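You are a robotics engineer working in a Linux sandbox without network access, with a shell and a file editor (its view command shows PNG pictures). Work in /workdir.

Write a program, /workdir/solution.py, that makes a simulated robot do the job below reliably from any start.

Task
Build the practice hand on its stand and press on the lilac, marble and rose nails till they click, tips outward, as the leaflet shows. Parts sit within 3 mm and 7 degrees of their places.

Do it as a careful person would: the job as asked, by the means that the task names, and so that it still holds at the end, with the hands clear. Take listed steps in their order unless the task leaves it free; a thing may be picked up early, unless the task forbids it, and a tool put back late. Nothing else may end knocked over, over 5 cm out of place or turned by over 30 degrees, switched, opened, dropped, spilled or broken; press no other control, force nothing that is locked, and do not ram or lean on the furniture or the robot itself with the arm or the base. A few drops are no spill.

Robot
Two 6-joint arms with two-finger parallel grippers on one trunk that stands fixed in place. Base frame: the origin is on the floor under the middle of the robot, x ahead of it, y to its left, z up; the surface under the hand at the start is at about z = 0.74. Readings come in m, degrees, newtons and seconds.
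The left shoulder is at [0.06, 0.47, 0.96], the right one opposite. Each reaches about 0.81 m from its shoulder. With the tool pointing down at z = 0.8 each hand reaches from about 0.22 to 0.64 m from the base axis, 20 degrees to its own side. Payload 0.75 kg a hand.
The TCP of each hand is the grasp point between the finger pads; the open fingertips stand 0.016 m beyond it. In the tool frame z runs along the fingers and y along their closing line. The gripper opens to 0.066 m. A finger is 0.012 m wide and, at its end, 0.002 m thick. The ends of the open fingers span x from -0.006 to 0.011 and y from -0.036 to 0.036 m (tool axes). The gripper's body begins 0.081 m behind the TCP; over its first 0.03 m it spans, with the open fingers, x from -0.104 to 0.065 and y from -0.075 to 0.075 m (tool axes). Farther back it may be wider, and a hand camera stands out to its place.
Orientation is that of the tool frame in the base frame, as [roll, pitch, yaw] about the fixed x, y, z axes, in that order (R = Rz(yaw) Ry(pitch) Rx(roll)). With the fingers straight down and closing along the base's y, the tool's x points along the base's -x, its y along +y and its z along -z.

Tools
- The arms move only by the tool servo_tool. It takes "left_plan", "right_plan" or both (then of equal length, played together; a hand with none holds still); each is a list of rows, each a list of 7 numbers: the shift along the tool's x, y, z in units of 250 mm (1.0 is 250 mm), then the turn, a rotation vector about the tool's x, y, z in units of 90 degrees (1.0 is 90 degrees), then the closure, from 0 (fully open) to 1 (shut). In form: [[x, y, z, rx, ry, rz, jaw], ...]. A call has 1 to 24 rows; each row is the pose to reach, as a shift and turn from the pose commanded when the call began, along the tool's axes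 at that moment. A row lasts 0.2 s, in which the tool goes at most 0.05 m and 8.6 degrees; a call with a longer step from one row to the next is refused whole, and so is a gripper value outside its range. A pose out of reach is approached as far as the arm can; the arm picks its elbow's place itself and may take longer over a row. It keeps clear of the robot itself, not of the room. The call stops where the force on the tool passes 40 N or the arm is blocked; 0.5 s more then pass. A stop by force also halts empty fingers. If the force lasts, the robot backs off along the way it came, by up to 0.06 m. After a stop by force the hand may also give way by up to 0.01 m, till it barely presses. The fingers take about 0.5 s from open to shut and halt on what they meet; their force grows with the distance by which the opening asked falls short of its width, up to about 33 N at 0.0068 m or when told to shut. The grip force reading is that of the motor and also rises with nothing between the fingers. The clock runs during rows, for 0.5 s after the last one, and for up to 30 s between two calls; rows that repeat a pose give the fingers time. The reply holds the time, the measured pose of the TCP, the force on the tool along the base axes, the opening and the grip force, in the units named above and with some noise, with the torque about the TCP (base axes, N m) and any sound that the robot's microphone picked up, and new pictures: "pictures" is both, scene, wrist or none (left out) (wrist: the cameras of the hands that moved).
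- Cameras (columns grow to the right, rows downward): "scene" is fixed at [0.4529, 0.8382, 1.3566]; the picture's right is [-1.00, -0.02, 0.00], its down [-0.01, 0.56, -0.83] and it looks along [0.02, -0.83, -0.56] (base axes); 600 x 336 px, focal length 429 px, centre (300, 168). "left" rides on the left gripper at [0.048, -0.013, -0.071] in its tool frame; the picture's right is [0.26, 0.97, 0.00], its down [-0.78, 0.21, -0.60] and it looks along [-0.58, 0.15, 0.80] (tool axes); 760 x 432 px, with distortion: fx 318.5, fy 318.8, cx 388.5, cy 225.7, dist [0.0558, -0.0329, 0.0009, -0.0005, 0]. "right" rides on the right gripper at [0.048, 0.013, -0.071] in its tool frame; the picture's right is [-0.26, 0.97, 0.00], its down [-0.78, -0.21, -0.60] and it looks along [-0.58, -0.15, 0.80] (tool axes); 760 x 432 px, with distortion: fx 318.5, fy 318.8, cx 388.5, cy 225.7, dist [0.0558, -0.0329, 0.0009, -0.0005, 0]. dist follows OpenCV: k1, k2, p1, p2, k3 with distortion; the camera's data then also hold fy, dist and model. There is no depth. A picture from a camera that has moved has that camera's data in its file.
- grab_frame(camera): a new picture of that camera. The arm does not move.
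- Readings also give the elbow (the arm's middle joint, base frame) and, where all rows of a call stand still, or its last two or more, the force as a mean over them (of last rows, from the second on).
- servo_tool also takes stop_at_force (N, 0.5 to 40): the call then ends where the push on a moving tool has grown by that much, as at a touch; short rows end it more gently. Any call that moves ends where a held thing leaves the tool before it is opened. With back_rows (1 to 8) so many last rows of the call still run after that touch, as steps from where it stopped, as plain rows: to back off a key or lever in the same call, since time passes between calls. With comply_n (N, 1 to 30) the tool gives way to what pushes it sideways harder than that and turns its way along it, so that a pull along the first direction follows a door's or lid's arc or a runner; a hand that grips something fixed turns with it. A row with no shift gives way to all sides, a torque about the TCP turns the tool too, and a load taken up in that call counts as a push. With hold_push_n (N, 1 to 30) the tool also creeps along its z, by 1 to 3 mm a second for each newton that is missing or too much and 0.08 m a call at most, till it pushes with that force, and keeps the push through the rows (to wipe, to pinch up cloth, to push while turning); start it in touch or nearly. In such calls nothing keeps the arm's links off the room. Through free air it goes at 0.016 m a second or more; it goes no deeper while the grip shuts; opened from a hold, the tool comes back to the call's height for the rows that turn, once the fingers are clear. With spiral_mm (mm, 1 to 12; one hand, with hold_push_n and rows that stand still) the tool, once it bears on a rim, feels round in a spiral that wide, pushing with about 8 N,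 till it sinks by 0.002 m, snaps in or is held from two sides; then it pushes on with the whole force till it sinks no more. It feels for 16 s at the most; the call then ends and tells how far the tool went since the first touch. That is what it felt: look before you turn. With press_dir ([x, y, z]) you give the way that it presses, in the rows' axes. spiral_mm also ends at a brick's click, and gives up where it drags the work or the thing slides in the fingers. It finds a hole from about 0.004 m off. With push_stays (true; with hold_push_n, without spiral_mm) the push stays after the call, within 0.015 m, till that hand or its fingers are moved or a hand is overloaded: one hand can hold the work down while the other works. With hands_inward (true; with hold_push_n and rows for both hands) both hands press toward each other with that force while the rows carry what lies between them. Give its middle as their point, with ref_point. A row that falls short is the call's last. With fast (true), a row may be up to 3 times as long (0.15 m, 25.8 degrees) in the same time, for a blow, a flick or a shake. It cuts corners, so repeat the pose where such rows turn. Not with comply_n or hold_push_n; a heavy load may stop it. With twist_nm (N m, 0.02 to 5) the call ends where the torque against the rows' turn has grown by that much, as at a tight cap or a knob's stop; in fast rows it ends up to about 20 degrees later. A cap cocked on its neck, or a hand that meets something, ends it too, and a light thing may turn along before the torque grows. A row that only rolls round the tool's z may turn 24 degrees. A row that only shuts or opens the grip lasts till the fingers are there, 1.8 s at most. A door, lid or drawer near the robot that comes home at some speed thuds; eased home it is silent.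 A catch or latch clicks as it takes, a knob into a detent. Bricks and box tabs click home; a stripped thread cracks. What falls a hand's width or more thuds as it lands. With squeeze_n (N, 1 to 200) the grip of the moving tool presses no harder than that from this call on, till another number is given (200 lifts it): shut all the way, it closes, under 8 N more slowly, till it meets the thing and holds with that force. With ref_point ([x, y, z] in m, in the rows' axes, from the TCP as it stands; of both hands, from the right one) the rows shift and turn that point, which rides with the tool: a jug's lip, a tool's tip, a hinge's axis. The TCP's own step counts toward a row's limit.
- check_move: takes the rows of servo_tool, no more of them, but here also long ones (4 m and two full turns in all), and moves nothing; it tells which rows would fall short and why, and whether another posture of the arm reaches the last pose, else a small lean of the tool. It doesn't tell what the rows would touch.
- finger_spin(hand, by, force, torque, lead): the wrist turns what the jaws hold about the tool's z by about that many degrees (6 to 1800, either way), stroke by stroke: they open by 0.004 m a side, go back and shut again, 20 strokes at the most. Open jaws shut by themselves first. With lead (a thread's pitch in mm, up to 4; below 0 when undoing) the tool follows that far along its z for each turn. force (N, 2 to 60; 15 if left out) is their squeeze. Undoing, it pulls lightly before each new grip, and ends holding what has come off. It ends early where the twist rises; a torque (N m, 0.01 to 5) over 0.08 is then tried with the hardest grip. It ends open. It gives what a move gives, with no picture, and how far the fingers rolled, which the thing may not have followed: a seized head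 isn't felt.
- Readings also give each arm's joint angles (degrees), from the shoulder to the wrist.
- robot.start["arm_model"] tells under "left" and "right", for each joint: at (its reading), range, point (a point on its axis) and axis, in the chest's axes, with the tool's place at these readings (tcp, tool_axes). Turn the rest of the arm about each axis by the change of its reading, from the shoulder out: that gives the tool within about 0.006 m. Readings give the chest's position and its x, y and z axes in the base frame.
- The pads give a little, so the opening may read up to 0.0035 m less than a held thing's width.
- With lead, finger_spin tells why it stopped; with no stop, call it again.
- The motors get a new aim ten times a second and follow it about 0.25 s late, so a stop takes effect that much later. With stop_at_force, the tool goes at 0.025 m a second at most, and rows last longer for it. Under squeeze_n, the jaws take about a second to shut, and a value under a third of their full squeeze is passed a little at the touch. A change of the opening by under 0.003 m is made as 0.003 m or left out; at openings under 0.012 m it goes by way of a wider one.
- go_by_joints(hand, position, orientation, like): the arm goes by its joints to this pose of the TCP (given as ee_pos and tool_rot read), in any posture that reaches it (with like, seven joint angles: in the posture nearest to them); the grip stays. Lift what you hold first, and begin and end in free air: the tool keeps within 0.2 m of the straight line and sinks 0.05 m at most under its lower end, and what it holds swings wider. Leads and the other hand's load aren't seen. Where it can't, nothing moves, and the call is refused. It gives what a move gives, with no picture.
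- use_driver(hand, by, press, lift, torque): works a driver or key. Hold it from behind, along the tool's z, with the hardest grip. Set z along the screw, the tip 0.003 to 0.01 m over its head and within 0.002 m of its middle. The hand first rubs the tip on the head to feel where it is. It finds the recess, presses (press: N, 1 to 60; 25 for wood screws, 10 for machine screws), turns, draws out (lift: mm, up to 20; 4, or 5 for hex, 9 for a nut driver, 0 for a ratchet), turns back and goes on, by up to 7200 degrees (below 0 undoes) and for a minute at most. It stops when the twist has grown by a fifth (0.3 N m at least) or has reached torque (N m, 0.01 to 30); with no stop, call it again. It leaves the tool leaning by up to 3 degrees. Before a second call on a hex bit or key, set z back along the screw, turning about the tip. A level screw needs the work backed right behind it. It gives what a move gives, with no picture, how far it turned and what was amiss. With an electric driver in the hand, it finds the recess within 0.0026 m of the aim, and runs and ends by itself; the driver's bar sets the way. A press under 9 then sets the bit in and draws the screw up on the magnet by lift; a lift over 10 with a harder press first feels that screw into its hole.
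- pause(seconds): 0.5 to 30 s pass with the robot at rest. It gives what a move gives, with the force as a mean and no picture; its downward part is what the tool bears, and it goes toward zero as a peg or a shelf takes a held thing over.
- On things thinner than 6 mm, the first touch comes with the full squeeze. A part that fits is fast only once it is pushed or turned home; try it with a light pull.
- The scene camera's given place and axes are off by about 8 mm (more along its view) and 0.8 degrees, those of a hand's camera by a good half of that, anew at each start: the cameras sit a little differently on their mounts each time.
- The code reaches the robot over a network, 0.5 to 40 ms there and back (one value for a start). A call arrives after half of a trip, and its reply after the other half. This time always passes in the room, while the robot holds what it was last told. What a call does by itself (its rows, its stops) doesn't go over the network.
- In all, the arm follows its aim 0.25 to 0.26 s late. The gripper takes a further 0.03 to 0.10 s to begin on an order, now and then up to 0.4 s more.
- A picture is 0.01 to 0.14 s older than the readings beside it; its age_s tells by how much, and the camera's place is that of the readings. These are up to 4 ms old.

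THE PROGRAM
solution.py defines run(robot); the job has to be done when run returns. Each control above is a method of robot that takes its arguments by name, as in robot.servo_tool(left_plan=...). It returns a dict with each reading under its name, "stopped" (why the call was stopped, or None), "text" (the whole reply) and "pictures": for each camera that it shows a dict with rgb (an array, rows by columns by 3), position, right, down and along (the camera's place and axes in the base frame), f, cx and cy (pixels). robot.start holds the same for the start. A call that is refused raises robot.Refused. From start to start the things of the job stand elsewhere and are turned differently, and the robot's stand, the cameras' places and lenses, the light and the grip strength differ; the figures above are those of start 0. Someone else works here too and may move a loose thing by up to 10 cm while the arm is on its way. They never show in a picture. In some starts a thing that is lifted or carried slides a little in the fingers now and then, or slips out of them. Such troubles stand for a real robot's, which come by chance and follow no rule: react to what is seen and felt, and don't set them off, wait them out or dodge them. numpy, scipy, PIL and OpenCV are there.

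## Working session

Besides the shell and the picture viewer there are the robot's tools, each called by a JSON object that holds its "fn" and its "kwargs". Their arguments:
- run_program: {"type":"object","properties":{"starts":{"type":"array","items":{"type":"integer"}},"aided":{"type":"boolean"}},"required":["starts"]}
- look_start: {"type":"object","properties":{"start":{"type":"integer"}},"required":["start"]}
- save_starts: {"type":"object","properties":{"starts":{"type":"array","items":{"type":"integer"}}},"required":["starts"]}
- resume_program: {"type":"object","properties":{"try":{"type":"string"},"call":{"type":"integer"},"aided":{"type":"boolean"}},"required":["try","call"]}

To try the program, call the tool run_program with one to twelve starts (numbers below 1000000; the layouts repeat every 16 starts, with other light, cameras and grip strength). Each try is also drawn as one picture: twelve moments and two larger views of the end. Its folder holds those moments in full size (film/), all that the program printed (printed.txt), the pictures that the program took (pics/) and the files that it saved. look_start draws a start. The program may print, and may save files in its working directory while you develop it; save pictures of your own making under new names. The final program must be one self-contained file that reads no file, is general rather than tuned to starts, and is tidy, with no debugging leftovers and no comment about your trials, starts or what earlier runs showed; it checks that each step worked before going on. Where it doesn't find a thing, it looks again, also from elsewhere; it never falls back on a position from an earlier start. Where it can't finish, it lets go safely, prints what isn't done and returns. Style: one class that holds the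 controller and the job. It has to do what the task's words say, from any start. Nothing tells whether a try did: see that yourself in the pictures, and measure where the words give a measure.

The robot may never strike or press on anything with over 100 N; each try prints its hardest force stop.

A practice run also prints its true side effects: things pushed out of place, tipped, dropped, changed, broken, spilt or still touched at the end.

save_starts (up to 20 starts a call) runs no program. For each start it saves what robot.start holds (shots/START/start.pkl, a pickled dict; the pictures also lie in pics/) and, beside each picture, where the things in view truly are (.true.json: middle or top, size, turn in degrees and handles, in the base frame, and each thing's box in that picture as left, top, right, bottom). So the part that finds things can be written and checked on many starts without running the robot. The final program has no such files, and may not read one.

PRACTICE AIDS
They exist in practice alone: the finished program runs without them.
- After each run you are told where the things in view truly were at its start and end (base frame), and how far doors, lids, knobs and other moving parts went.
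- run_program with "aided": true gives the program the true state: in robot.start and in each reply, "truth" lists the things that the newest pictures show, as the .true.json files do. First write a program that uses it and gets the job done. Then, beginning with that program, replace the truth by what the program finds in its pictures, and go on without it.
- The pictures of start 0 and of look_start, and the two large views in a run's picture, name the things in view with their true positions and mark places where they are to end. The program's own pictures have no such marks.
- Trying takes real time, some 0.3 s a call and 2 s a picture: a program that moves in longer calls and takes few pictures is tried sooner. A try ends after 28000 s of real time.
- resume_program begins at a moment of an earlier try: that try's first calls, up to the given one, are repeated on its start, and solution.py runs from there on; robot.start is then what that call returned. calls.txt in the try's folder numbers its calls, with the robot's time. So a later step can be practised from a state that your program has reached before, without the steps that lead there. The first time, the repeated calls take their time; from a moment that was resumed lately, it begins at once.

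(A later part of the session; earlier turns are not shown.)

```bash
cd /workdir && cat src/e_see.py src/f_plan.py
```

```text
    # ------------------------------------------------------------ knowing where things are
    # One Kalman filter holds the errors of both arms and cameras and the pose of each thing in its parent's frame.

    def forget_play(self, arm, kept):
        """The local part of an arm's error changes as the arm moves."""
        slots = arm.slots[15:21]
        arm.errors[15:21] *= kept
        self.doubt[slots] *= kept
        self.doubt[:, slots] *= kept
        self.doubt[slots, slots] += (1 - kept ** 2) * WOBBLE ** 2

    def trace(self, item):
        """Pose of an arm's tool or of a thing, and how the filter's state twists it."""
        A = np.zeros((6, len(self.doubt)))
        if item is None:
            return np.eye(4), A
        if item is self.left or item is self.right:
            A[:, item.slots] = self.error_basis(*self.chain(item, item.q))
            return self.tool(item), A
        T, A = self.trace(item.parent)
        A = adjoint(inv(item.T)) @ A
        A[:, item.slots] += np.eye(6)
        return T @ item.T, A

    def where(self, thing):
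        return self.trace(thing)[0]

    def middle(self, thing):
        return apply(self.where(thing), thing.kind.body.centre)

    def trace_camera(self, arm):
        T, A = self.trace(arm)
        mount = arm.mount @ from_twist(arm.errors[21:])
        A = adjoint(inv(mount)) @ A
        A[:, arm.slots[21:]] += np.eye(6)
        return T @ mount, A

    def correct(self, A, H, pull, noise):
        """Takes in evidence (information H, pull) about the twists A @ state, which also have their own noise."""
        gain = self.doubt @ A.T @ inv(np.eye(len(H)) + H @ (A @ self.doubt @ A.T + noise))
        step = gain @ pull
        self.doubt -= gain @ H @ A @ self.doubt
        self.doubt = (self.doubt + self.doubt.T) / 2
        for arm in self.arms:
            arm.errors += step[arm.slots]
        for thing in self.known():
            thing.T = thing.T @ from_twist(step[thing.slots])

    def family(self, parent):
        """All things that move with a thing or an arm, or with None all those on the table."""
        children = [thing for thing in self.things if thing.T is not None and thing.parent is parent]
        return [member for child in children for member in (child, *self.family(child))]

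    def known(self):
        return self.family(None) + self.family(self.left) + self.family(self.right)

    def lose(self, thing):
        thing.last = self.middle(thing)
        thing.T = thing.parent = None

    def loosen(self, thing, deviations, frame=None):
        """Allows for the thing having been moved, about its middle or about a frame given in its own."""
        about = adjoint(pose(thing.kind.body.centre) if frame is None else frame)
        self.doubt[np.ix_(thing.slots, thing.slots)] += about * deviations ** 2 @ about.T

    def declare(self, thing, T, deviations, parent=None, frame=None):
        """Starts afresh on where a thing is."""
        thing.T, thing.parent = T, parent
        self.doubt[thing.slots] = self.doubt[:, thing.slots] = 0
        self.loosen(thing, deviations, frame)

    def hand_over(self, thing, parent):
        """From now on the thing moves with this parent."""
        (T, A), (base, B) = self.trace(thing), self.trace(parent)
        thing.T, thing.parent = inv(base) @ T, parent
        change = np.eye(len(self.doubt))
        change[thing.slots] = A - adjoint(inv(thing.T)) @ B
        self.doubt = change @ self.doubt @ change.T

    def rest(self, thing):
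        """If a thing seems to lie flat on the table, a board, the stand or a post, takes that as exact."""
        T, A = self.trace(thing)
        A = (np.kron(np.eye(2), T[:3, :3]) @ A)[2:5]
        noise = np.diag([0.25 * MM, 0.5 * DEG, 0.5 * DEG]) ** 2
        doubt = A @ self.doubt @ A.T + noise
        tilt = np.cross(T[:3, 2], (0, 0, 1))[:2]
        gaps = [np.r_[TABLE + height * MM - T[2, 3], tilt] for height in thing.kind.lies]
        odds = np.array([gap @ solve(doubt, gap) for gap in gaps])
        if T[2, 2] > 0.9 and odds.min() < 9 and np.sum(odds < odds.min() + 6) == 1:
            self.correct(A, inv(noise), solve(noise, gaps[odds.argmin()]), 0)

    # ------------------------------------------------------------ seeing

    def snap(self, arm):
        reply = self.send(arm, [arm.aim], pictures='wrist')
        return self.view_of(arm, reply['pictures'].get(arm.name) or self.robot.grab_frame(camera=arm.name)['pictures'][arm.name])

    def view_of(self, arm, picture):
        arm.tint = arm.tint or camera_tint(picture['rgb'])
        view = develop(picture, arm.tint)
        view.arm, view.q, view.width = arm, arm.q, arm.width
        return view

    def jaws_in(self, camera, shapes, arms):
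        return [(shapes[side], inv(camera) @ self.tool(arm) @ shift(y=side * arm.width / 2))
                for arm in arms for side in (1, -1)]

    def scene(self, camera, things):
        """The jaws and these things in a camera's frame."""
        return self.jaws_in(camera, JAW_COVERS, self.arms) + [(thing.kind.body, inv(camera) @ self.where(thing)) for thing in things]

    def calibrate_camera(self, view):
        """Finds how the camera sits on its hand from the outline of the jaws."""
        arm = view.arm
        camera, camera_A = self.trace_camera(arm)
        tool, tool_A = self.trace(arm)
        jaws = self.jaws_in(camera, JAWS, [arm])
        A = np.vstack([adjoint(inv(T)) @ (adjoint(inv(camera) @ tool) @ tool_A - camera_A) for _, T in jaws])
        noise = np.diag(np.tile(spread(0.05, 0.05), 2) ** 2)
        fit = align(view, jaws, [], A @ self.doubt @ A.T + noise)
        if fit.hits.min() > 0.5:
            self.correct(A, fit.H, fit.pull, noise)

    def match(self, view, things):
        """Fits things to a picture, from where they are believed to be."""
        camera, camera_A = self.trace_camera(view.arm)
        traced = [self.trace(thing) for thing in things]
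        bodies = [(thing.kind.body, inv(camera) @ T) for thing, (T, _) in zip(things, traced)]
        A = np.vstack([own - adjoint(inv(T)) @ camera_A for (_, own), (_, T) in zip(traced, bodies)])
        noise = np.diag(np.tile(MODEL_SPREAD, len(things)) ** 2)
        others = [thing for thing in self.known() if not any(thing is one for one in things)]
        fit = align(view, bodies, self.scene(camera, others), A @ self.doubt @ A.T + noise)
        fit.evidence = A, fit.H, fit.pull, noise
        return fit

    def observe(self, view):
        """Refines all that is known by a picture; notes for each thing whether it was there (None: not in view)."""
        camera = self.trace_camera(view.arm)[0]
        scene = self.scene(camera, self.known())
        things = []
        for thing, (body, T) in zip(self.known(), scene[4:]):
            thing.seen = None
            if len(outline(view, body, T, scene).J) >= 15:
                things.append(thing)
        while things:
            fit = self.match(view, things)
            for thing, hit, rim in zip(things, fit.hits, fit.rims):
                thing.hit, thing.shown, thing.seen = hit, rim.shown, hit > 0.4
                thing.best_hit = max(thing.best_hit, hit * (rim.shown > 0.8))
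            if all(thing.seen for thing in things):
                self.correct(*fit.evidence)
                break
            things = [thing for thing in things if thing.seen]
        for thing in self.known():
            if thing.seen is False and thing.shown > 0.6 and thing.parent is None and thing is not self.stand:
                self.lose(thing)

    def look(self, arm):
        view = self.snap(arm)
        if arm.load:
            self.follow_load(view)
        self.observe(view)
        self.discover(view)
        return view

    def try_pose(self, view, thing, kind, T, deviations, parent=None, frame=None):
        """How well a picture bears out that a thing is of this kind and at about this pose; changes nothing."""
        kept = thing.kind, thing.T, thing.parent, self.doubt.copy()
        thing.kind = kind
        self.declare(thing, T, deviations, parent, frame)
        fit = self.match(view, [thing, *self.family(thing)])
        rim = fit.rims[0]
        score = np.mean([hit for hit, own in zip(fit.hits, fit.rims) if len(own.J) > 15]) if len(rim.J) > 15 else 0
        if kind is STAND and score and len(fit.rims) == 1:
            marks = rim.tone == GREY
            found = nearest_edge(*find_edges(view, rim, 4), np.zeros(len(marks)), 2.0)[1][marks]
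            score = min(score, 0.2 + found.sum() / max(len(found), 20))
        middle = apply(self.where(thing) @ from_twist(fit.twists[0]), kind.body.centre)
        thing.kind, thing.T, thing.parent, self.doubt = kept
        return Bag(score=score, shown=rim.shown, T=T, fitted=T @ from_twist(fit.twists[0]), kind=kind, middle=middle)

    def follow_load(self, view):
        """Allows for a held thing having slid or swung between the pads."""
        arm, thing = view.arm, view.arm.load
        pads, play = inv(thing.T) @ TIP, spread((3, 0.4, 3), (1, 6, 1))
        self.loosen(thing, play / 3, pads)
        hit = self.match(view, [thing]).hits[0]
        if hit < max(thing.hit - 0.06, 0.45):
            slides = [shift(x=x) @ TIP @ spin('y', swing) @ inv(TIP) for x, swing in product((0, 7, -7), (0, 15, -15))]
            best = max((self.try_pose(view, thing, thing.kind, slide @ thing.T, play, arm, pads) for slide in slides), key=SCORE)
            if best.score > hit + 0.05:
                self.declare(thing, best.fitted, play / 2, arm, pads)

    def discover(self, view):
        """Looks in a picture for things that have not been found; like things compete for each place."""
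        for group in GROUPS:
            members = [thing for thing in self.things if thing.kind.group == group]
            spare = next((thing for thing in members if thing.T is None), None)
            if spare is None:
                continue
            camera = self.trace_camera(view.arm)[0]
            scene = self.scene(camera, [thing for thing in self.known() if thing is not self.stand])
            trials = []
            for kind in kinds_like(spare.kind):
                for T in candidates(view, camera, scene, kind, len(members) + 1, self.leaflet):
                    variants = [np.eye(4)] + (kind.variants if group != 'finger' else [])
                    trials.append(max((self.try_pose(view, spare, kind, T @ variant, kind.doubt) for variant in variants), key=SCORE))
            taken = [self.middle(thing) for thing in self.known() if thing.kind.group == group]
            for trial in sorted(trials, key=SCORE, reverse=True):
                sight = (trial.middle - camera[:3, 3]) / norm(trial.middle - camera[:3, 3])
                if trial.score > 0.5 and all(norm(np.cross(sight, other - trial.middle)) > 0.014 for other in taken):
                    taken.append(trial.middle)
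                    if trial.shown > (0.9 if len(members) > 1 else 0.4):
                        self.adopt(view, trial)

    def adopt(self, view, trial):
        """Gives a place to a lost thing of the kind seen there, or to one that has fitted its own place worse."""
        loose = [thing for thing in self.things if thing.kind is trial.kind and thing.parent is None]
        thing = min(loose, key=lambda thing: -1 if thing.T is None else thing.best_hit, default=None)
        if thing and (thing.T is None or thing.best_hit < trial.score - 0.06):
            self.declare(thing, trial.T, thing.kind.doubt)
            self.correct(*self.match(view, [thing]).evidence)
            thing.seen, thing.hit, thing.best_hit, thing.shown = True, trial.score, trial.score, trial.shown
            if thing is self.stand and self.leaflet is None:
                self.leaflet = thing.T[:2, 3] + (0.12, 0.03)

    def map_table(self, views):
        """Finds the table's front edge and the boards on it."""
        grid = 0.003
        xs, ys = np.arange(0.14, 0.66, grid), np.arange(-0.42, 0.48, grid)
        floor = np.stack(np.broadcast_arrays(xs[:, None], ys, TABLE + 0.002), -1)
        votes = 0
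        for view in views:
            mount = view.arm.mount @ from_twist(view.arm.errors[21:])
            camera = self.true_chain(view.arm, view.q)[0] @ mount
            jaws = [(JAW_COVERS[side], inv(mount) @ shift(y=side * view.width / 2)) for side in (1, -1)]
            votes = votes + floor_votes(view, camera, jaws + [(body, inv(camera) @ T) for body, T in self.obstacles()], floor)
        ends = votes[0].sum(1) * (xs < 0.42)
        self.table_edge = xs[ends >= 0.6 * ends.max()].max()
        patches = cv2.morphologyEx(np.uint8((votes[1] > 0) & (xs[:, None] > self.table_edge)), cv2.MORPH_OPEN, np.ones((3, 3)))
        for contour in cv2.findContours(patches, cv2.RETR_EXTERNAL, cv2.CHAIN_APPROX_SIMPLE)[0]:
            corners = (cv2.boxPoints(cv2.minAreaRect(contour))[:, ::-1] * grid + (xs[0], ys[0])) / MM
            if cv2.contourArea(contour) * grid ** 2 > 0.005:
                self.boards.append(shape((prism(corners, TABLE / MM, TABLE / MM + 6), BOARD)))
    # ------------------------------------------------------------ planning

    def other(self, arm):
        return self.left if arm is self.right else self.right

    def room(self, points, obstacles):
        """Least distance (mm) of points from the obstacles."""
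        least = 0.1
        for body, T in obstacles:
            near = points[norm(points - apply(T, body.centre), axis=1) < body.radius + 0.02]
            if len(near):
                least = min(least, distance_to(body, apply(inv(T), near)))
        return least / MM

    def obstacles(self, but=None):
        """Body and pose of all known things, but for one and what is on it."""
        ignored = [but, *self.family(but)] if but else []
        return [(board, np.eye(4)) for board in self.boards] + \
            [(thing.kind.body, self.where(thing)) for thing in self.known() if not any(thing is one for one in ignored)]

    def stretch(self, arm, wrists):
        """How awkward places of the wrist are to reach."""
        reach = norm(wrists - arm.points[1], axis=-1)
        return np.where((reach > REACH) | (reach < 0.2), np.inf, (np.maximum(reach - 0.54, 0) / 0.02) ** 2)

    def strain(self, arm, tool, width, obstacles, own=()):
        """How awkward a tool pose is, with jaws so wide; infinite where it is out of reach or meets something."""
        stretch = self.stretch(arm, apply(tool, WRIST))
        if np.isinf(stretch):
            return np.inf
        housing, jaws = apply(tool, HOUSING), apply(tool, jaw_points(width))
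        housing_room = min(self.room(housing, [*obstacles, *own]), (housing[:, 2].min() - TABLE) / MM - 4)
        jaw_room = self.room(jaws, obstacles)
        q = self.joints_for(arm, tool) if housing_room > 2 and jaw_room > -1.5 else None
        if q is None:
            return np.inf
        into_leaflet = housing[:, 0] - max(0.55 if self.leaflet is None else self.leaflet[0], tool[0, 3] + 0.02) - 0.4 * (housing[:, 2] - TABLE)
        margins = np.minimum(q - arm.limits[:, 0], arm.limits[:, 1] - q) / DEG
        return stretch + (max(0, 20 - housing_room) / 6) ** 2 + max(0, 2 - jaw_room) ** 2 + (max(0, into_leaflet.max()) / 0.01) ** 2 + \
            np.sum((np.maximum(0, 20 - margins) / 10) ** 2) + (max(0, 30 - q[4] / DEG) / 10) ** 2

    def strains(self, thing, grips, T):
        """The strain for each arm and grip on a thing at a pose."""
        obstacles, body, width = self.obstacles(thing), thing.kind.body, min(thing.kind.width + 6, 66)
        return np.array([[self.strain(arm, T @ grip.T, width, obstacles, [(body, T)]) for grip in grips] for arm in self.arms])

    def cheapest(self, costs, grips):
        k, g = np.unravel_index(costs.argmin(), costs.shape)
        return Bag(cost=costs[k, g], arm=self.arms[k], grip=grips[g], put=None)

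    def seat_of(self, step):
        """Where a part belongs, also before what it goes on is there."""
        return (self.where(step.on.thing) if step.on.done else self.seat_of(step.on)) @ step.seat

    def fitting_costs(self, step, thing):
        """For each arm and grip, how awkward it is to fit the part with it."""
        seat, grips = self.seat_of(step), thing.kind.grips
        costs = np.array([np.inf if grip.askew else grip.cost + grip.crowding for grip in grips]) + self.strains(thing, grips, seat)
        wrists = np.array([apply(seat @ shift(*step.fit.way[0]) @ grip.T, WRIST) for grip in grips])
        return np.where([np.isinf(self.stretch(arm, wrists)) for arm in self.arms], np.inf, costs)

    def plan(self, step, thing):
        """The arm and grip to take a part with; put is where the tool sets it down if that grip cannot fit it."""
        T, grips, give = self.where(thing), thing.kind.grips, self.fitting_costs(step, thing)
        roll = 90 * round(np.arctan2(-T[2, 0], T[2, 2]) / (90 * DEG)) if thing.kind.group == 'finger' else 0
        side, righting = np.eye(4), np.eye(4)
        if roll:
            # a finger that lies on its side is gripped from one side and laid down from the other
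            grips = [grip for grip in grips if grip.shallow]
            side, righting = spin('y', 18 * np.sign(roll) - roll), shift(z=1.5) @ spin('y', -50 * np.sign(roll))
        take = self.strains(thing, grips, T @ side)
        best = Bag(cost=np.inf, grip=grips[0]) if roll else self.cheapest(take + give, grips)
        if best.cost > RELAY_COST + 3 and not self.engaged(step, thing):
            relay = self.plan_relay(thing, grips, take + [grip.cost for grip in grips], give, righting)
            best = min(best, relay, key=lambda plan: plan.cost)
        best.hold = side @ best.grip.T
        return best

    def free_places(self, thing):
        """Poses at which a part would lie on a flat, empty spot."""
        grid, body = 0.004, thing.kind.body
        xs, ys = np.arange(self.table_edge + 0.012, self.leaflet[0], grid), np.arange(-0.3, 0.4, grid)
        floor = np.stack(np.broadcast_arrays(xs[:, None], ys, TABLE), -1)
        eye = np.array([0.4, 0, 20.0])
        others = [(own, inv(pose(eye)) @ T) for own, T in self.obstacles(thing)]
        heights = np.maximum((1 - first_met(others, floor.reshape(-1, 3) - eye)[0]) * (eye[2] - TABLE), 0).reshape(floor.shape[:2])
        for post in self.posts:
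            heights[norm(floor - post, axis=2) < 0.025] = 1
        heights = np.pad(heights, 1, constant_values=1)
        low, high = body.points.min(0) - 0.012, body.points.max(0) + 0.012
        footprint = box(np.linspace(low[0], high[0], 12), np.linspace(low[1], high[1], 16), (0,))
        places = []
        for x, y, yaw in product(xs[::4], ys[::6], range(0, 360, 30)):
            T = pose((x, y, TABLE)) @ spin('z', yaw) @ pose(-body.centre * (1, 1, 0))
            cells = np.clip(np.round((apply(T, footprint)[:, :2] - (xs[0], ys[0])) / grid).astype(int) + 1, 0, np.array(heights.shape) - 1)
            under = heights[cells[:, 0], cells[:, 1]]
            if under.max() < 0.012 and np.ptp(under) < 0.0015:
                places.append(above(T, (under.max() - body.points[:, 2].min()) / MM))
        return np.array(places).reshape(-1, 4, 4)

    def plan_relay(self, thing, grips, take, give, righting=np.eye(4)):
        """Finds a place to set a part down, from which it can be taken with a grip that fits it."""
        places, obstacles, width = self.free_places(thing), self.obstacles(thing), min(thing.kind.width + 10, 66)
        legs = []
        for costs, tools in (take, [righting @ grip.T for grip in grips]), (give, [grip.T for grip in thing.kind.grips]):
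            wrists = np.einsum('pij,gj->pgi', places[:, :3, :3], [apply(T, WRIST) for T in tools]) + places[:, None, :3, 3]
            rough = np.stack([self.stretch(arm, wrists) for arm in self.arms], 1) + costs
            legs.append((rough.reshape(len(places), costs.size), costs, tools))
        best = Bag(cost=np.inf, grip=grips[0])
        detour = 3 * norm(places[:, :3, 3] - self.where(thing)[:3, 3], axis=1)
        bounds = RELAY_COST + detour + sum(rough.min(1) for rough, _, _ in legs)
        for p in np.argsort(bounds)[:300]:
            if bounds[p] >= best.cost - 1:
                break
            choices = []
            for rough, costs, tools in legs:
                options = [np.unravel_index(i, costs.shape) for i in np.argsort(rough[p])[:4]]
                choices.append(min((costs[k, g] + self.strain(self.arms[k], places[p] @ tools[g], width, obstacles), k, g) for k, g in options))
            cost, k, g = choices[0]
            cost += choices[1][0] + detour[p] + RELAY_COST
            if cost < best.cost:
                best = Bag(cost=cost, arm=self.arms[k], grip=grips[g], put=places[p] @ righting @ grips[g].T)
        return best

    def plan_hold(self, arm, busy):
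        """A pose in which shut jaws hold the palm down, clear of the other hand at its poses."""
        palm = self.steps['palm'].thing
        T, obstacles = self.where(palm), self.obstacles(palm) + self.family_shapes(palm) + [(OTHER_HAND, tool) for tool in busy]
        bounds = [hold.cost + self.stretch(arm, apply(T @ hold.T, WRIST)) for hold in PALM_HOLDS]
        best = Bag(cost=np.inf)
        for k in np.argsort(bounds):
            if bounds[k] >= best.cost:
                break
            tool = T @ PALM_HOLDS[k].T
            cost = PALM_HOLDS[k].cost + max(self.strain(arm, above(tool, mm), 0, obstacles, [(PALM.body, T)]) for mm in (0, 30))
            if cost < best.cost:
                best = Bag(cost=cost, T=PALM_HOLDS[k].T)
        return best

    def family_shapes(self, thing):
        return [(member.kind.body, self.where(member)) for member in self.family(thing)]

    def best_stand_shift(self):
        """How far to pull the stand so that both arms reach the work on it."""
        T, obstacles = self.where(self.stand), self.obstacles(self.stand)
        jobs = [(self.seat_of(step), [grip for grip in step.kind.grips if not grip.askew], self.arms) for step in self.work()]
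        jobs += [(self.seat_of(self.steps['palm']), PALM_HOLDS, [arm]) for arm in self.arms]
        jobs = [(np.array([apply(seat @ grip.T, WRIST) for grip in grips]), [grip.cost for grip in grips], arms) for seat, grips, arms in jobs]
        plate = apply(T, box(np.linspace(-90, 90, 19), np.linspace(-100, 100, 21), (3,)) * MM)

        def cost(move):
            effort = sum(min(30, *((self.stretch(arm, wrists + move) + costs).min() for arm in arms)) for wrists, costs, arms in jobs)
            overlap = max(0, -min(self.room(plate + move * share, obstacles) for share in (0.3, 0.6, 1)))
            strip = ((plate + move)[:, 0].min() - self.table_edge) / MM
            return effort + 3 * overlap + max(0, -strip) + np.clip(80 - strip, 0, 40) / 2 + (3 + norm(move) / 0.012) * move.any()

        return min((np.array([x, y, 0]) * MM for x in range(0, -181, -15) for y in (0, 10, -10, 20, -20, 35, -35)), key=cost)

    def vantage(self, arm, target, distance, yaw):
        """A pose from which the camera looks down at the target, at about this heading, or None."""
        best = np.inf, None
        for turn, pitch in product((0, 25, -25, 50, -50), (-20, -5, 10, 25)):
            T = self.aim_camera(arm, spin('z', yaw + turn) @ spin('y', -pitch) @ DOWN, target, distance)
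            cost = (turn / 40) ** 2 + ((pitch + 15) / 25) ** 2
            if cost < best[0]:
                best = min(best, (cost + self.strain(arm, T, 66, []), T), key=lambda option: option[0])
        return best[1]

    def aim_camera(self, arm, turn, target, distance):
        """The pose with this turn from which the camera shows the target clear of the jaws."""
        sight = np.array([-0.42, 0.1 * arm.side, 0.9])
        return pose(target - turn[:3, :3] @ (sight / norm(sight) * distance + arm.mount[:3, 3]), turn[:3, :3])
```

```bash
cd /workdir && cat src/g_handle.py src/h_job.py src/z_run.py
```

```text
    # ------------------------------------------------------------ handling

    def travel(self, arm, goal):
        """Takes the hand and its load to a pose, no higher over the things on the way than is safe."""
        start, ends = self.tool(arm), (arm.q, self.joints_for(arm, goal))
        if ends[1] is None:
            raise Setback('out of reach')
        points = np.vstack([HOUSING, jaw_points(arm.width)[::3]])
        if arm.load:
            points = np.vstack([points, apply(arm.load.T, arm.load.kind.body.points)])
        obstacles = self.obstacles(arm.load)
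        way = [start] + [self.true_chain(arm, q)[0] for q in self.straight(arm, *ends, 12)]
        lowest = np.array([apply(T, points)[:, 2].min() for T in way])
        for height in TABLE + np.arange(30, 130, 10) * MM:
            raised = [above(T, max(height - low, 0) / MM) for T, low in zip(way, lowest)]
            if all(self.room(apply(T, points), obstacles) > 12 for T in raised):
                break
        path = [arm.q]
        for T in [*raised[:-1:3], raised[-1], goal]:
            q = self.joints_for(arm, T, path[-1])
            if q is not None and np.abs(q - path[-1]).max() > 0.05 * DEG:
                path += self.straight(arm, path[-1], q, 30)
        self.drive(arm, path[1:] + [ends[1]])

    def rise(self, arm, mm):
        """Lifts the hand straight up, or draws it back if it cannot reach that."""
        T = self.tool(arm)
        for goal in above(T, mm), above(T, mm / 2) @ shift(z=-mm / 2), T @ shift(z=-mm):
            if self.joints_for(arm, goal, arm.q) is not None:
                return self.move(arm, goal, 8)

    def park(self, arm):
        goal = pose((0.31, 0.36 * arm.side, 0.95)) @ DOWN
        if norm(self.tool(arm)[:3, 3] - goal[:3, 3]) > 0.05:
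            self.travel(arm, goal)

    def inspect(self, target, distance, yaw=0, arm=None):
        """Looks down at a place, with the given arm or the nearer one."""
        nearer = self.left if target[1] > 0 else self.right
        for arm in [arm] if arm else (nearer, self.other(nearer)):
            goal = self.vantage(arm, np.array([*target[:2], TABLE + 0.01]), distance, -arm.side * yaw)
            if goal is not None:
                self.park(self.other(arm))
                if not arm.load:
                    self.set_jaws(arm, 66)
                self.travel(arm, goal)
                return self.look(arm)

    def opening(self, tool, thing):
        """The widest that the jaws should open around a thing without touching its neighbours."""
        widths = np.minimum(thing.kind.width + np.array([14, 11, 8, 6]), 66)
        return next((width for width in widths if self.room(apply(tool, jaw_points(width)), self.obstacles(thing)) > 1.5), widths[-1])

    def confirm(self, thing, expected):
        """Makes sure that the last look showed a thing about where it was expected."""
        if thing.T is not None and not thing.seen and thing.shown > 0.25:
            self.lose(thing)
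        if thing.T is None or np.any(np.abs(to_twist(inv(expected) @ self.where(thing))) > spread(9, 12)):
            raise Setback(f'the {thing.kind.name} is not where it was')
        if thing.parent is None and thing is not self.stand:
            self.rest(thing)

    def grasp(self, thing, plan):
        """Takes hold of a thing, looking at it twice on the way."""
        arm, expected = plan.arm, self.where(thing)
        self.park(self.other(arm))
        self.set_jaws(arm, 66)
        hover = self.aim_camera(arm, expected @ plan.hold, apply(expected, thing.kind.body.centre), 0.155 + thing.kind.body.radius / 3)
        self.travel(arm, hover if self.joints_for(arm, hover) is not None else above(expected @ plan.hold, 50))
        self.loosen(thing, spread((2, 2, 0.5), (1, 1, 3)))
        view = self.look(arm)
        if thing.T is not None and thing.parent is None and thing is not self.stand:
            self.reconsider(view, thing)
        self.confirm(thing, expected)
        tool = self.where(thing) @ plan.hold
        height = next((mm for mm in (22, 30, 38) if self.room(apply(above(tool, mm), jaw_points(66)), self.obstacles()) > 6), 46)
        self.move(arm, above(tool, height), 10)
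        self.look(arm)
        self.confirm(thing, expected)
        tool = self.where(thing) @ plan.hold
        self.set_jaws(arm, 45 if plan.grip.askew else self.opening(tool, thing))
        self.settle(arm, above(tool, height - 6), within=(1, 1, 3))
        self.move(arm, above(tool, 2), 5)
        self.settle(arm, tool, TIP[:3, 3], (0.8, 0.8, 0.7), tries=6)
        self.set_jaws(arm, 0)
        if not (arm.width > 8 and (plan.grip.askew or thing is self.stand or abs(arm.width + 1.5 - thing.kind.width) < 4)):
            self.set_jaws(arm, arm.width + 25)
            raise Setback(f'the jaws did not close on the {thing.kind.name} as they should')
        self.hand_over(thing, arm)
        arm.load, pads = thing, inv(thing.T) @ TIP
        self.loosen(thing, spread((0.7, 2, 0.7), (4, 1.5, 4)), pads)
        if not plan.grip.askew:
            # the pads centre a part and square it up
            A, noise = np.zeros((3, len(self.doubt))), np.diag([0.6 * MM, 1.5 * DEG, 1.5 * DEG]) ** 2
            A[:, thing.slots] = adjoint(inv(pads))[1::2]
            self.correct(A, inv(noise), solve(noise, to_twist(inv(plan.hold @ TIP) @ pads)[1::2]), 0)

    def reconsider(self, view, thing):
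        """Tries whether a close picture shows a thing turned otherwise, or another kind of finger."""
        kinds = kinds_like(thing.kind) if thing.kind.group == 'finger' else [thing.kind]
        own, *rivals = [self.try_pose(view, thing, kind, thing.T @ variant, kind.doubt / 2)
                        for kind in sorted(kinds, key=lambda kind: kind is not thing.kind) for variant in (np.eye(4), *kind.variants)]
        best = max(rivals, key=SCORE)
        if best.score > max(own.score + 0.02, 0.5):
            self.lose(thing)
            self.adopt(view, best)

    def let_go(self, arm, parent=None, rise=35):
        thing = arm.load
        self.relax(arm)
        width = 66 if thing is self.stand else max(self.opening(self.tool(arm), thing), arm.width + 7)
        arm.load = None
        self.hand_over(thing, parent)
        self.set_jaws(arm, width)
        self.rise(arm, rise)
        self.set_jaws(arm, 66)

    def put_down(self, arm, tool):
        """Sets the held part down with the tool at this pose and finds out how it lies."""
        thing = arm.load
        self.travel(arm, above(tool, 12))
        self.settle(arm, above(tool, 8), within=(3, 3, 1.5), tries=3)
        self.move(arm, above(tool, 1), 4)
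        self.settle(arm, above(tool, 0.5), TIP[:3, 3], (3, 3, 1), tries=3)
        self.let_go(arm)
        self.lose(thing)
        self.inspect(thing.last, 0.19, 30, arm)

    def set_aside(self, arm, step):
        """Puts a part down that cannot be fitted as it is held."""
        thing = arm.load
        take = np.array([[0 if one is arm else np.inf] for one in self.arms])
        plan = self.plan_relay(thing, [Bag(T=inv(thing.T))], take, np.minimum(self.fitting_costs(step, thing), 50))
        if np.isinf(plan.cost):
            low = apply(self.where(thing), thing.kind.body.points)
            drop = next(mm for mm in range(400) if self.room(low - (0, 0, mm * MM), self.obstacles(thing)) < 3 or low[:, 2].min() - mm * MM < TABLE)
            plan.put = above(self.tool(arm), -drop)
        self.put_down(arm, plan.put)
    # ------------------------------------------------------------ the job

    def work(self):
        return list(self.steps.values())[1:]

    def survey(self):
        """Looks over the table from several sides with each hand, which also calibrates the arms."""
        views = []
        for arm in self.arms:
            self.calibrate_camera(self.view_of(arm, self.robot.start['pictures'][arm.name]))
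        self.park(self.left)
        for arm in (self.right, self.left):
            for x, y, distance, yaw, pitch in SURVEY:
                self.set_jaws(arm, 66 if yaw else 20)
                turn = spin('z', yaw * arm.side) @ spin('y', -pitch) @ DOWN
                self.travel(arm, self.aim_camera(arm, turn, (x, y * arm.side, TABLE), distance))
                views.append(self.snap(arm))
                self.calibrate_camera(views[-1])
                self.observe(views[-1])
                self.discover(views[-1])
            self.park(arm)
        for thing in self.known():
            if thing is not self.stand:
                self.rest(thing)
        self.map_table(views)
        self.posts = [self.middle(thing) for thing in self.known() if thing.kind.group == 'nail']

    def find(self, kind):
        """The loose things of a kind; if none is known, looks where one was last and then all over the table."""
        def found():
            return [thing for thing in self.known() if thing.kind is kind and not any(step.thing is thing and step.done for step in self.work())]

        lasts = [thing.last for thing in self.things if thing.kind is kind and thing.T is None and thing.last is not None]
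        places = list(product((0.33, 0.46, 0.58), (0.04, -0.12, -0.26, -0.4, 0.2, 0.36)))
        if lasts:
            places.sort(key=lambda place: norm(place - lasts[0][:2]))
        views = [(last, distance, yaw) for last in lasts for distance, yaw in ((0.26, 0), (0.22, 80), (0.22, -60))]
        for target, distance, yaw in views + [(place, 0.26, yaw) for yaw in (10, 80) for place in places]:
            if found():
                break
            self.inspect(target, distance, yaw)
        if not found():
            raise LookupError(f'no {kind.name} is to be seen')
        return found()

    def place_stand(self):
        """Pulls the stand nearer by its key if the work on it would be hard to reach."""
        self.find(STAND)
        move = self.best_stand_shift()
        if move.any():
            T = self.where(self.stand)
            costs = sum(self.strains(self.stand, STAND.grips, at) for at in (T, pose(move) @ T)) + [grip.cost for grip in STAND.grips]
            plan = self.cheapest(costs, STAND.grips)
            if np.isfinite(plan.cost):
                plan.hold = plan.grip.T
                self.grasp(self.stand, plan)
                self.move(plan.arm, pose(move * (1 + 0.005 / norm(move))) @ self.tool(plan.arm), 5)
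                self.let_go(plan.arm)
                self.declare(self.stand, pose([*self.stand.T[:2, 3], TABLE]) @ spin('z', heading(self.stand.T)), FLAT / 2)
                self.review(plan.arm)

    def misfit(self, step, thing):
        """A part's shift (mm) and turn (degrees) from its seat."""
        return to_twist(inv(self.seat_of(step)) @ self.where(thing)) / spread(1, 1)

    def engaged(self, step, thing):
        """Whether a finger has its peg in its socket."""
        off = self.misfit(step, thing)
        return step.kind.group == 'finger' and -step.fit.depth + 2 < off[1] < 5 and norm(off[[0, 2]]) < 5 and norm(off[3:]) < 15

    def fetch(self, step):
        """Takes the part for a step in a grip that can fit it, by way of a free spot if need be."""
        for _ in range(4):
            things = self.find(step.kind)
            things = [thing for thing in things if self.engaged(step, thing)] or things
            thing, plan = min(((thing, self.plan(step, thing)) for thing in things), key=lambda option: option[1].cost)
            if np.isinf(plan.cost):
                self.lose(thing)
                raise Setback(f'the {thing.kind.name} cannot be gripped as it lies')
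            self.grasp(thing, plan)
            if plan.put is None:
                return plan.arm
            self.put_down(plan.arm, plan.put)
        raise Setback(f'the {step.kind.name} does not come to lie as it should')

    def station(self, step, arm, offset):
        """The tool pose that has the held part this far (mm) from its seat."""
        return self.seat_of(step) @ shift(*offset) @ inv(arm.load.T)

    def align(self, step, arm, offset, across, along, tries):
        """Brings the engaging point of the held part to a station, to so many millimetres across and along its way."""
        self.settle(arm, self.station(step, arm, offset), apply(arm.load.T, np.array(step.fit.point) * MM),
                    np.where(step.fit.out, along, across), self.seat_of(step)[:3, :3], tries)

    def watch(self, arm, play=0.0):
        """Looks at the held part and the stand, which may have slid by so many millimetres."""
        self.loosen(self.stand, spread((play, play, 0), (0, 0, play / 2)))
        self.look(arm)
        if not any(thing.seen for thing in (self.stand, *self.family(self.stand))):
            raise Setback('the stand is not where it was')
        if arm.load.seen is False:
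            raise Setback(f'the {arm.load.kind.name} is not in the jaws as it was')

    def present(self, step, arm):
        """Carries the held part to the last station before its seat."""
        self.rise(arm, 15)
        self.look(arm)
        self.travel(arm, self.station(step, arm, step.fit.way[0]))
        self.watch(arm, 1)
        self.move(arm, self.station(step, arm, step.fit.way[1]))
        self.watch(arm)

    def nudge(self, step):
        """Where to try next (mm across the way) after a part has not gone in."""
        a, b = ((0, 0), (0, 0), (0, 1), (0, -1), (1, 0), (-1, 0))[step.failures % 6]
        return 1.3 * np.array([a, b * abs(step.fit.out[2]), b * abs(step.fit.out[1])])

    def slide_in(self, step, arm):
        """Slides the held cradle bar, palm or finger into its seat."""
        out, depth, nudge = step.fit.out, step.fit.depth, self.nudge(step)
        if not self.engaged(step, arm.load):
            self.present(step, arm)
            self.align(step, arm, out * (depth + 2) + nudge, 0.5, 1, 10)
            self.move(arm, self.station(step, arm, out * (depth - 3.5) + nudge), 3)
            self.align(step, arm, out * (depth - 3.5) + nudge, 0.7, 3, 3)
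            self.move(arm, self.station(step, arm, out * (depth - 8)), 3)
            self.watch(arm, 2.5)
            off = self.misfit(step, arm.load)
            if (off[:3] + np.cross(off[3:] * DEG, step.fit.point)) @ out > depth - 3.5:
                self.move(arm, self.station(step, arm, step.fit.way[1]))
                raise Setback(f'the {step.name} did not go in')
        for _ in range(3):
            self.move(arm, self.station(step, arm, -out), 3)
            if step.kind is CRADLE:
                for force in (5, 10):
                    self.press(arm, self.station(step, arm, (0, 0, 0)), TIP[:3, 3], force)
                self.relax(arm)
            self.watch(arm, 1.5)
            off = self.misfit(step, arm.load)
            if (off[:3] + np.cross(off[3:] * DEG, step.fit.point)) @ out < 1:
                break
        self.let_go(arm, step.on.thing)

    def hold_palm(self, arm, busy):
        """Holds the palm down, as a push on a fingertip would lever it off its key."""
        hold, palm = self.plan_hold(arm, busy), self.steps['palm'].thing
        if np.isinf(hold.cost):
            raise Setback('the other hand cannot reach the palm')
        self.set_jaws(arm, 66)
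        self.travel(arm, above(self.where(palm) @ hold.T, 30))
        self.look(arm)
        self.set_jaws(arm, 0)
        goal = self.where(palm) @ hold.T
        self.move(arm, above(goal, 3), 5)
        self.settle(arm, above(goal, 1.5), TIP[:3, 3], (2, 2, 1.5), tries=4)
        for force in (6, 12, 18):
            self.press(arm, goal, TIP[:3, 3], force)

    def press_on(self, step, arm):
        """Presses the held nail onto its finger till it clicks."""
        helper, nail, nudge = self.other(arm), arm.load, self.nudge(step)
        self.present(step, arm)
        self.hold_palm(helper, [self.station(step, arm, (0, 0, mm)) for mm in (0, 30)])
        self.watch(arm, 0.7)
        self.align(step, arm, nudge + (0, 0, 3), 0.5, 1, 10)
        clicks, goal = self.clicks, self.station(step, arm, nudge)
        for force in (2, 4, 6, 8, 11, 14, 17, 20, 23, 26, 29, 32):
            if self.press(arm, goal, apply(nail.T, (0, 3 * MM, 0)), force) > 4.5 or self.clicks > clicks:
                break
        if self.clicks == clicks:
            raise Setback(f'the {step.name} did not click')
        step.thing, step.done = nail, True
        self.let_go(arm, step.on.thing)
        self.relax(helper)
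        self.rise(helper, 30)
        self.park(helper)

    def sits(self, step):
        """Whether a part was seen in its seat, as far as the last look showed it."""
        off = self.misfit(step, step.thing)
        return step.thing.seen is not False and norm(off[:3]) < 2.5 and norm(off[3:]) < 5

    def install(self, step):
        arm = next((arm for arm in self.arms if arm.load), None) or self.fetch(step)
        thing = arm.load
        if step.kind.group == 'nail':
            self.press_on(step, arm)
        else:
            self.slide_in(step, arm)
        step.thing = thing
        self.loosen(thing, spread(1, 2))
        self.loosen(self.stand, spread((1, 1, 0), (0, 0, 0.5)))
        self.look(arm)
        if not step.done and not self.sits(step):
            self.review(arm)
            if not self.sits(step):
                self.undo(step)
                raise Setback(f'the {step.name} does not sit in its place')
        step.done = True

    def undo(self, step):
        """Takes a part as loose again."""
        step.done = False
        if step.thing.seen is False:
            self.lose(step.thing)
        else:
            self.hand_over(step.thing, None)

    def review(self, arm=None, yaw=45):
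        """Looks at the stand and all that is on it from farther away."""
        if self.stand.T is not None:
            self.loosen(self.stand, FLAT / 3)
            for thing in self.family(self.stand):
                self.loosen(thing, spread(0.7, 1))
            self.inspect(apply(self.where(self.stand), (0, -0.03, 0)), 0.24, yaw, arm)
            if not any(thing.seen for thing in (self.stand, *self.family(self.stand))):
                self.lose(self.stand)
        self.find(STAND)

    def recover(self, step):
        """Gets both hands clear after a setback; keeps a part in the jaws only for a second try."""
        for arm in sorted(self.arms, key=lambda arm: not arm.load):
            self.relax(arm)
            if arm.load is self.stand:
                self.let_go(arm)
            elif arm.load and self.engaged(step, arm.load):
                self.let_go(arm)
            elif apply(self.tool(arm), TIP[:3, 3])[2] < TABLE + 0.075:
                self.rise(arm, 30)
        for arm in self.arms:
            if arm.load and (arm.load.seen is False or step.failures % 3 == 0):
                self.park(self.other(arm))
                self.set_aside(arm, step)
        self.review()

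    def attempt(self, step, action):
        """Tries something till it works, up to a limit."""
        troubled = False
        for _ in range(10):
            try:
                if troubled:
                    self.recover(step)
                if troubled and step.done and step.on:
                    return
                return action()
            except Setback as trouble:
                print(f'{step.name}: {trouble}')
                step.failures += 1
                troubled = True
        raise LookupError(f'the {step.name} could not be put in place')

    def run(self):
        try:
            self.survey()
            self.attempt(self.steps['stand'], self.place_stand)
            for step in self.work():
                self.attempt(step, lambda: self.install(step))
        except LookupError as trouble:
            print(trouble)
        for arm in self.arms:
            self.park(arm)
        missing = [step.name for step in self.work() if not step.done]
        print('Not done: ' + ', '.join(missing) if missing else 'The hand is built and all five nails have clicked.')
def run(robot):
    HandBuilder(robot).run()
```

```bash
cd /workdir && cat dv.py devrun.py ed.py show.py an36.py an33.py
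```

```text
"""Dev helpers on top of job.py"""
import os;os.environ.setdefault('OPENBLAS_NUM_THREADS','1')
import sys,pickle,time,glob,json,re
sys.path.insert(0,'/workdir')
from job import *
import job
np.set_printoptions(precision=1,suppress=True,linewidth=170)
MD=np.array([1000]*3+[57.3]*3)
NAMES={'stand':'hand stand','cradle bar':'purple cradle bar','palm':'practice palm','long finger':'long practice finger','medium finger':'medium practice finger','short finger':'short practice finger','thumb':'practice thumb'}
def truth_of(s):
    T={}
    for f in glob.glob(f'/workdir/shots/{s%16}/pics/*.true.json'):
        for t in json.load(open(f))['things']: T[t['name']+str(t['centre'])]=t
    return list(T.values())
def compare(b,truth):
    o=[]
    for t in b.things:
        if t.T is None: o.append(t.kind.name+' LOST');continue
        T=b.where(t);c=apply(T,t.kind.body.centre);c_=[x for x in truth if x['name']==NAMES.get(t.kind.name,t.kind.name)]
        if not c_: continue
        x=min(c_,key=lambda x:norm(c-x['centre']));d=(c-x['centre'])*1e3;per=180 if t.kind.group=='board' else 360
        o.append('%s %.0f,%.0f,%.0f|%.0f|t%.0f/%d'%(t.kind.name[:6],*d,(heading(T)-x['yaw']+per/2)%per-per/2,np.degrees(np.arccos(T[2,2])),x['tilt']))
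    return '  '.join(o)
def overlay(b,view,sc=1,crop=None,gap=2.5,tag=''):
    cam=b.trace_camera(view.arm)[0];scene=b.scene(cam,b.known())
    im=np.clip(view.rgb,0,255).astype(np.uint8);x0,y0,x1,y1=crop or (0,0,760,432)
    im=cv2.warpAffine(im,np.array([[1/sc,0,x0+.5/sc-.5],[0,1/sc,y0+.5/sc-.5]]),(int((x1-x0)*sc),int((y1-y0)*sc)),flags=cv2.INTER_CUBIC|cv2.WARP_INVERSE_MAP)
    jaws=b.jaws_in(cam,JAWS,[view.arm])
    for k,(body,T) in enumerate(scene[4:]+jaws):
        n=len(scene)-4;r=outline(view,body,T,scene if k<n else jaws,gap/min(sc,1.5)*1.3)
        col=(0,255,255) if k>=n else (0,255,0) if getattr(b.known()[k],'seen',None) is not False else (255,0,0)
        for q in np.round((r.pixels-[x0,y0]+.5)*sc-.5).astype(int):
            if 0<=q[0]<im.shape[1] and 0<=q[1]<im.shape[0]: im[q[1]:q[1]+1+(sc>2),q[0]:q[0]+1+(sc>2)]=col
    im=np.ascontiguousarray(im[::-1,::-1]);cv2.putText(im,tag,(3,12),0,.45,(255,255,0),1,cv2.LINE_AA);return im
def grid(ims,n,fn='/workdir/v/a.png'):
    ims=list(ims)
    while len(ims)%n: ims.append(np.zeros_like(ims[0]))
    cv2.imwrite(fn,np.vstack([np.hstack(ims[i:i+n]) for i in range(0,len(ims),n)])[...,::-1])
def hits(b): return ' '.join('%s:%.2f/%.1f'%(t.kind.name[:4],t.hit,t.shown) for t in b.known() if getattr(t,'seen',None) is not None)
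class Tap:
    """Counts calls, keeps pictures."""
    def __init__(s,robot,n=0): s.r=robot;s.start=robot.start;s.Refused=robot.Refused;s.n=n;s.say=print
    def __getattr__(s,name):
        f=getattr(s.r,name)
        def g(**k):
            s.n+=1;r=f(**k);extra=[l for l in r['text'].split('\n') if not re.match(r'(t:|(left|right)_[a-z_ ]+:|(left|right) joints allow|chest|truth|picture|stops so far: \d+, the hardest at \d+ N$|taken)',l)]
            if extra: getattr(s,'say')('   >>',' | '.join(extra)[:200])
            return r
        return g
import io,traceback
SHARED=list({id(k):k for k in KINDS}.values())+list(FITS.values())
class Pk(pickle.Pickler):
    def persistent_id(s,o): return next((i for i,k in enumerate(SHARED) if k is o),None) if isinstance(o,Bag) else None
class Un(pickle.Unpickler):
    def persistent_load(s,i): return SHARED[i] if i<len(SHARED) else None
def dump(b):
    f=io.BytesIO();Pk(f).dump({k:v for k,v in b.__dict__.items() if k not in('robot','reply') and not callable(v)});return f.getvalue()
def undump(s,robot=None):
    b=HandBuilder.__new__(HandBuilder);b.__dict__.update(Un(io.BytesIO(s)).load());b.robot=robot
    for name,kind,on,seat in STEPS: b.steps[name].seat=seat
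    return b
def save(b,name,quiet=False):
    pickle.dump((b.robot.n,dump(b)),open(name+'.ck','wb'))
    if not quiet: print('checkpoint',name,b.robot.n)
def load(robot,path):
    n,s=pickle.load(open(glob.glob('/workdir/runs/'+path.replace('/','*/')+'.ck')[0],'rb'));b=undump(s,Tap(robot,n));b.reply=robot.start;return watch(b)
def watch(b):
    """Saves the state before each picture, for replay, and logs the main moves."""
    snap=b.snap
    def snap2(arm):
        v=snap(arm);v.n=b.robot.n;p=dict(b.reply['pictures'][arm.name]);p['rgb']=cv2.imencode('.png',p['rgb'])[1];pickle.dump((dump(b),arm.name,p,b.reply.get('truth')),open('s%04d.pkl'%v.n,'wb'));return v
    b.snap=snap2;log=open('log.txt','w');t0=time.time()
    def say(*a): print('%4d %4.0fs'%(b.robot.n,time.time()-t0),*a,file=log,flush=True)
    b.say=b.robot.say=say
    send=b.send;calls=open('forces.pkl','wb')
    def send2(arm,aims,**k):
        a0,q0=arm.aim,arm.q
        try: return send(arm,aims,**k)
        finally:
            r=b.reply;pickle.dump(dict(n=b.robot.n,arm=arm.name,a0=a0,q0=q0,aims=aims,q=arm.q,f=r[arm.name+'_ft_force'],t=r[arm.name+'_torque'],w=arm.width,tool=b.tool(arm),stopped=r['stopped'],who=[f.name for f in traceback.extract_stack() if f.filename.endswith('job.py')]),calls);calls.flush()
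    b.send=send2
    def wrap(name,before=None,after=None):
        f=getattr(b,name)
        def g(*a,**k):
            if before: before(*a,**k)
            try: r=f(*a,**k)
            except Setback as e:
                if not hasattr(e,'told'): e.told=1;say('  !! in',name,e)
                raise
            if after: after(r,*a,**k)
            return r
        setattr(b,name,g)
    def mis():
        st=getattr(b,'now',None);t=st and next((a.load for a in b.arms if a.load),st.thing)
        return ' | off %s'%b.misfit(b.steps[st.name],t) if t and t.T is not None and b.stand.T is not None and st.on and t.kind is st.kind and norm(b.misfit(st,t)[:3])<60 else ''
    def start(st):
        if not st.failures: save(b,st.name.replace(' ','_'),True)
        b.now=st;say('== '+st.name,'failures',st.failures)
    wrap('install',start,lambda r,st:say('== DONE',st.name,b.misfit(st,st.thing)))
    wrap('look',after=lambda r,arm:say('  look',arm.name[0],hits(b),mis()))
    wrap('grasp',lambda t,p:say('grasp',t.kind.name,p.arm.name,'cost %.0f'%p.cost,'lean %.0f'%np.degrees(np.arccos(-(b.where(t)@p.hold)[2,2])),'at',b.where(t)[:3,3]*1e3,'relay' if p.put is not None else ''),lambda r,t,p:say('  width',p.arm.width,tw(p.hold@t.T)))
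    wrap('put_down',lambda a,T:say('put_down',(T@TIP)[:3,3]*1e3))
    wrap('align',after=lambda r,*a:say('  aligned',mis()))
    wrap('press',after=lambda r,arm,g,p,f:say('  press',arm.name[0],f,'sunk %.1f'%r,np.array(b.reply[arm.name+'_ft_force']),mis()))
    for n in('recover','review','hold_palm','let_go','set_aside','present'): wrap(n,lambda *a,n=n,**k:say(n))
    wrap('slide_in',lambda st,a:st.failures or save(b,st.name.replace(' ','_')+'_held',True));wrap('press_on',lambda st,a:st.failures or save(b,st.name.replace(' ','_')+'_held',True))
    wrap('fetch');wrap('best_stand_shift',after=lambda r:say('shift',r*1e3))
    wrap('survey',after=lambda r:(save(b,'survey',True),say('edge %.3f'%b.table_edge,compare(b,truth_of(int(os.getcwd().split('start')[1]))))))
    return b
import os
def replay(path):
    s,h,p,tr=pickle.load(open(path,'rb'));b=undump(s);arm=getattr(b,h)
    if p['rgb'].ndim<3: p['rgb']=cv2.imdecode(p['rgb'],1)
    v=develop(p,arm.tint);v.arm=arm;v.truth=tr;return b,v
def tw(T): return to_twist(T)*MD
def sd(b,A): return np.sqrt(np.diag(A@b.doubt@A.T))*MD
def get(b,kind,k=0): return [t for t in b.things if t.kind is kind][k]
def forces(run):
    f=open(glob.glob('/workdir/runs/'+run+'*')[0]+'/forces.pkl','rb');o=[]
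    while True:
        try: o.append(Bag(**pickle.load(f)))
        except Exception: return o
import sys; sys.path.insert(0,'/workdir')
from dv import *
def run(robot):
    watch(HandBuilder(Tap(robot))).run()
import os;os.chdir('/workdir')
def sub(f,a,b):
    s=open('src/'+f).read();assert s.count(a)==1,(f,a,s.count(a));open('src/'+f,'w').write(s.replace(a,b))
def between(f,a,z,b):
    s=open('src/'+f).read();assert s.count(a)==1,(f,a,s.count(a));i=s.index(a);j=s.index(z,i+1) if z else len(s);open('src/'+f,'w').write(s[:i]+b+s[j:])
from dv import *
# show.py run scale cols crop|- n...   overlays after observing
run=glob.glob('/workdir/runs/'+sys.argv[1]+'*')[0];sc=float(sys.argv[2]);crop=None if sys.argv[4]=='-' else tuple(map(int,sys.argv[4].split(',')));ims=[]
F=sorted(glob.glob(run+'/s*.pkl'));num=lambda f:int(f[-8:-4]);raw='raw' in sys.argv;sel=[]
for a in sys.argv[5:]:
    if a=='raw': continue
    x,_,y=a.partition('-');sel+=[f for f in F if int(x)<=num(f)<=int(y or x)]
for f in sel:
    b,v=replay(f)
    if raw:
        for t in b.things: t.T=None
    else: v.arm.load and b.follow_load(v);b.observe(v);print(num(f),hits(b))
    ims.append(overlay(b,v,sc,crop,tag=str(num(f))))
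grid(ims,int(sys.argv[3]))
from dv import *
F=forces(sys.argv[1]);a,z=map(int,sys.argv[2:4]);b=HandBuilder(Bag(start=pickle.load(open('shots/15/start.pkl','rb'))))
for c in F:
    if a<=c.n<=z:
        arm=getattr(b,c.arm);T0=b.chain(arm,c.q0)[0];T=b.chain(arm,c.q)[0];A0=b.chain(arm,c.a0)[0];A=b.chain(arm,c.aims[-1])[0]
        print(c.n,c.arm[0],'/'.join(c.who[-4:-1])[-26:].ljust(26),'cmd',(A[:3,3]-A0[:3,3])*1e3,'got',(T[:3,3]-T0[:3,3])*1e3,'F',np.array(c.f),'tip z %.1f'%((c.tool@TIP)[2,3]*1e3),'STOP' if c.stopped else '')
from dv import *
# replays a run's survey with the present code
def resurvey(run,show=False):
    d=glob.glob('/workdir/runs/'+run+'*')[0];s=int(d.split('start')[1])
    if not os.path.exists(f'/workdir/shots/{s}/start.pkl'): st=pickle.load(open(d+'/start.pkl','rb'))
    else: st=pickle.load(open(f'/workdir/shots/{s}/start.pkl','rb'))
    b=HandBuilder(Bag(start=st));views=[];ims=[]
    for arm in b.arms: b.calibrate_camera(b.view_of(arm,st['pictures'][arm.name]))
    for f in sorted(glob.glob(d+'/s0*.pkl'))[:10]:
        s_,h,p,tr=pickle.load(open(f,'rb'));old=Un(io.BytesIO(s_)).load();p['rgb']=cv2.imdecode(p['rgb'],1);t=time.time()
        for arm in b.arms:
            q=old[arm.name].q;b.forget_play(arm,np.exp(-norm(q-arm.q)/(40*DEG)));arm.q=q;arm.width=old[arm.name].width
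        v=b.view_of(getattr(b,h),p);views.append(v);b.calibrate_camera(v);b.observe(v);b.discover(v)
        if show: print(f[-8:-4],'%.1fs'%(time.time()-t),hits(b));ims.append(overlay(b,v,.66,tag=f[-8:-4]))
    for t in b.known():
        if t is not b.stand: b.rest(t)
    b.map_table(views);print(run,s,'edge %.3f'%b.table_edge,[(B.centre[:2]*1e3).round() for B in b.boards],[np.sort(norm(B.points[B.points[:,2]>.743][1:]-B.points[B.points[:,2]>.743][0],axis=1))[:2]*1e3 for B in b.boards]);print(compare(b,truth_of(s)))
    if show: grid(ims,3)
    return b
if __name__=='__main__':
    for r in sys.argv[1:]: resurvey(r,len(sys.argv)==2)
```

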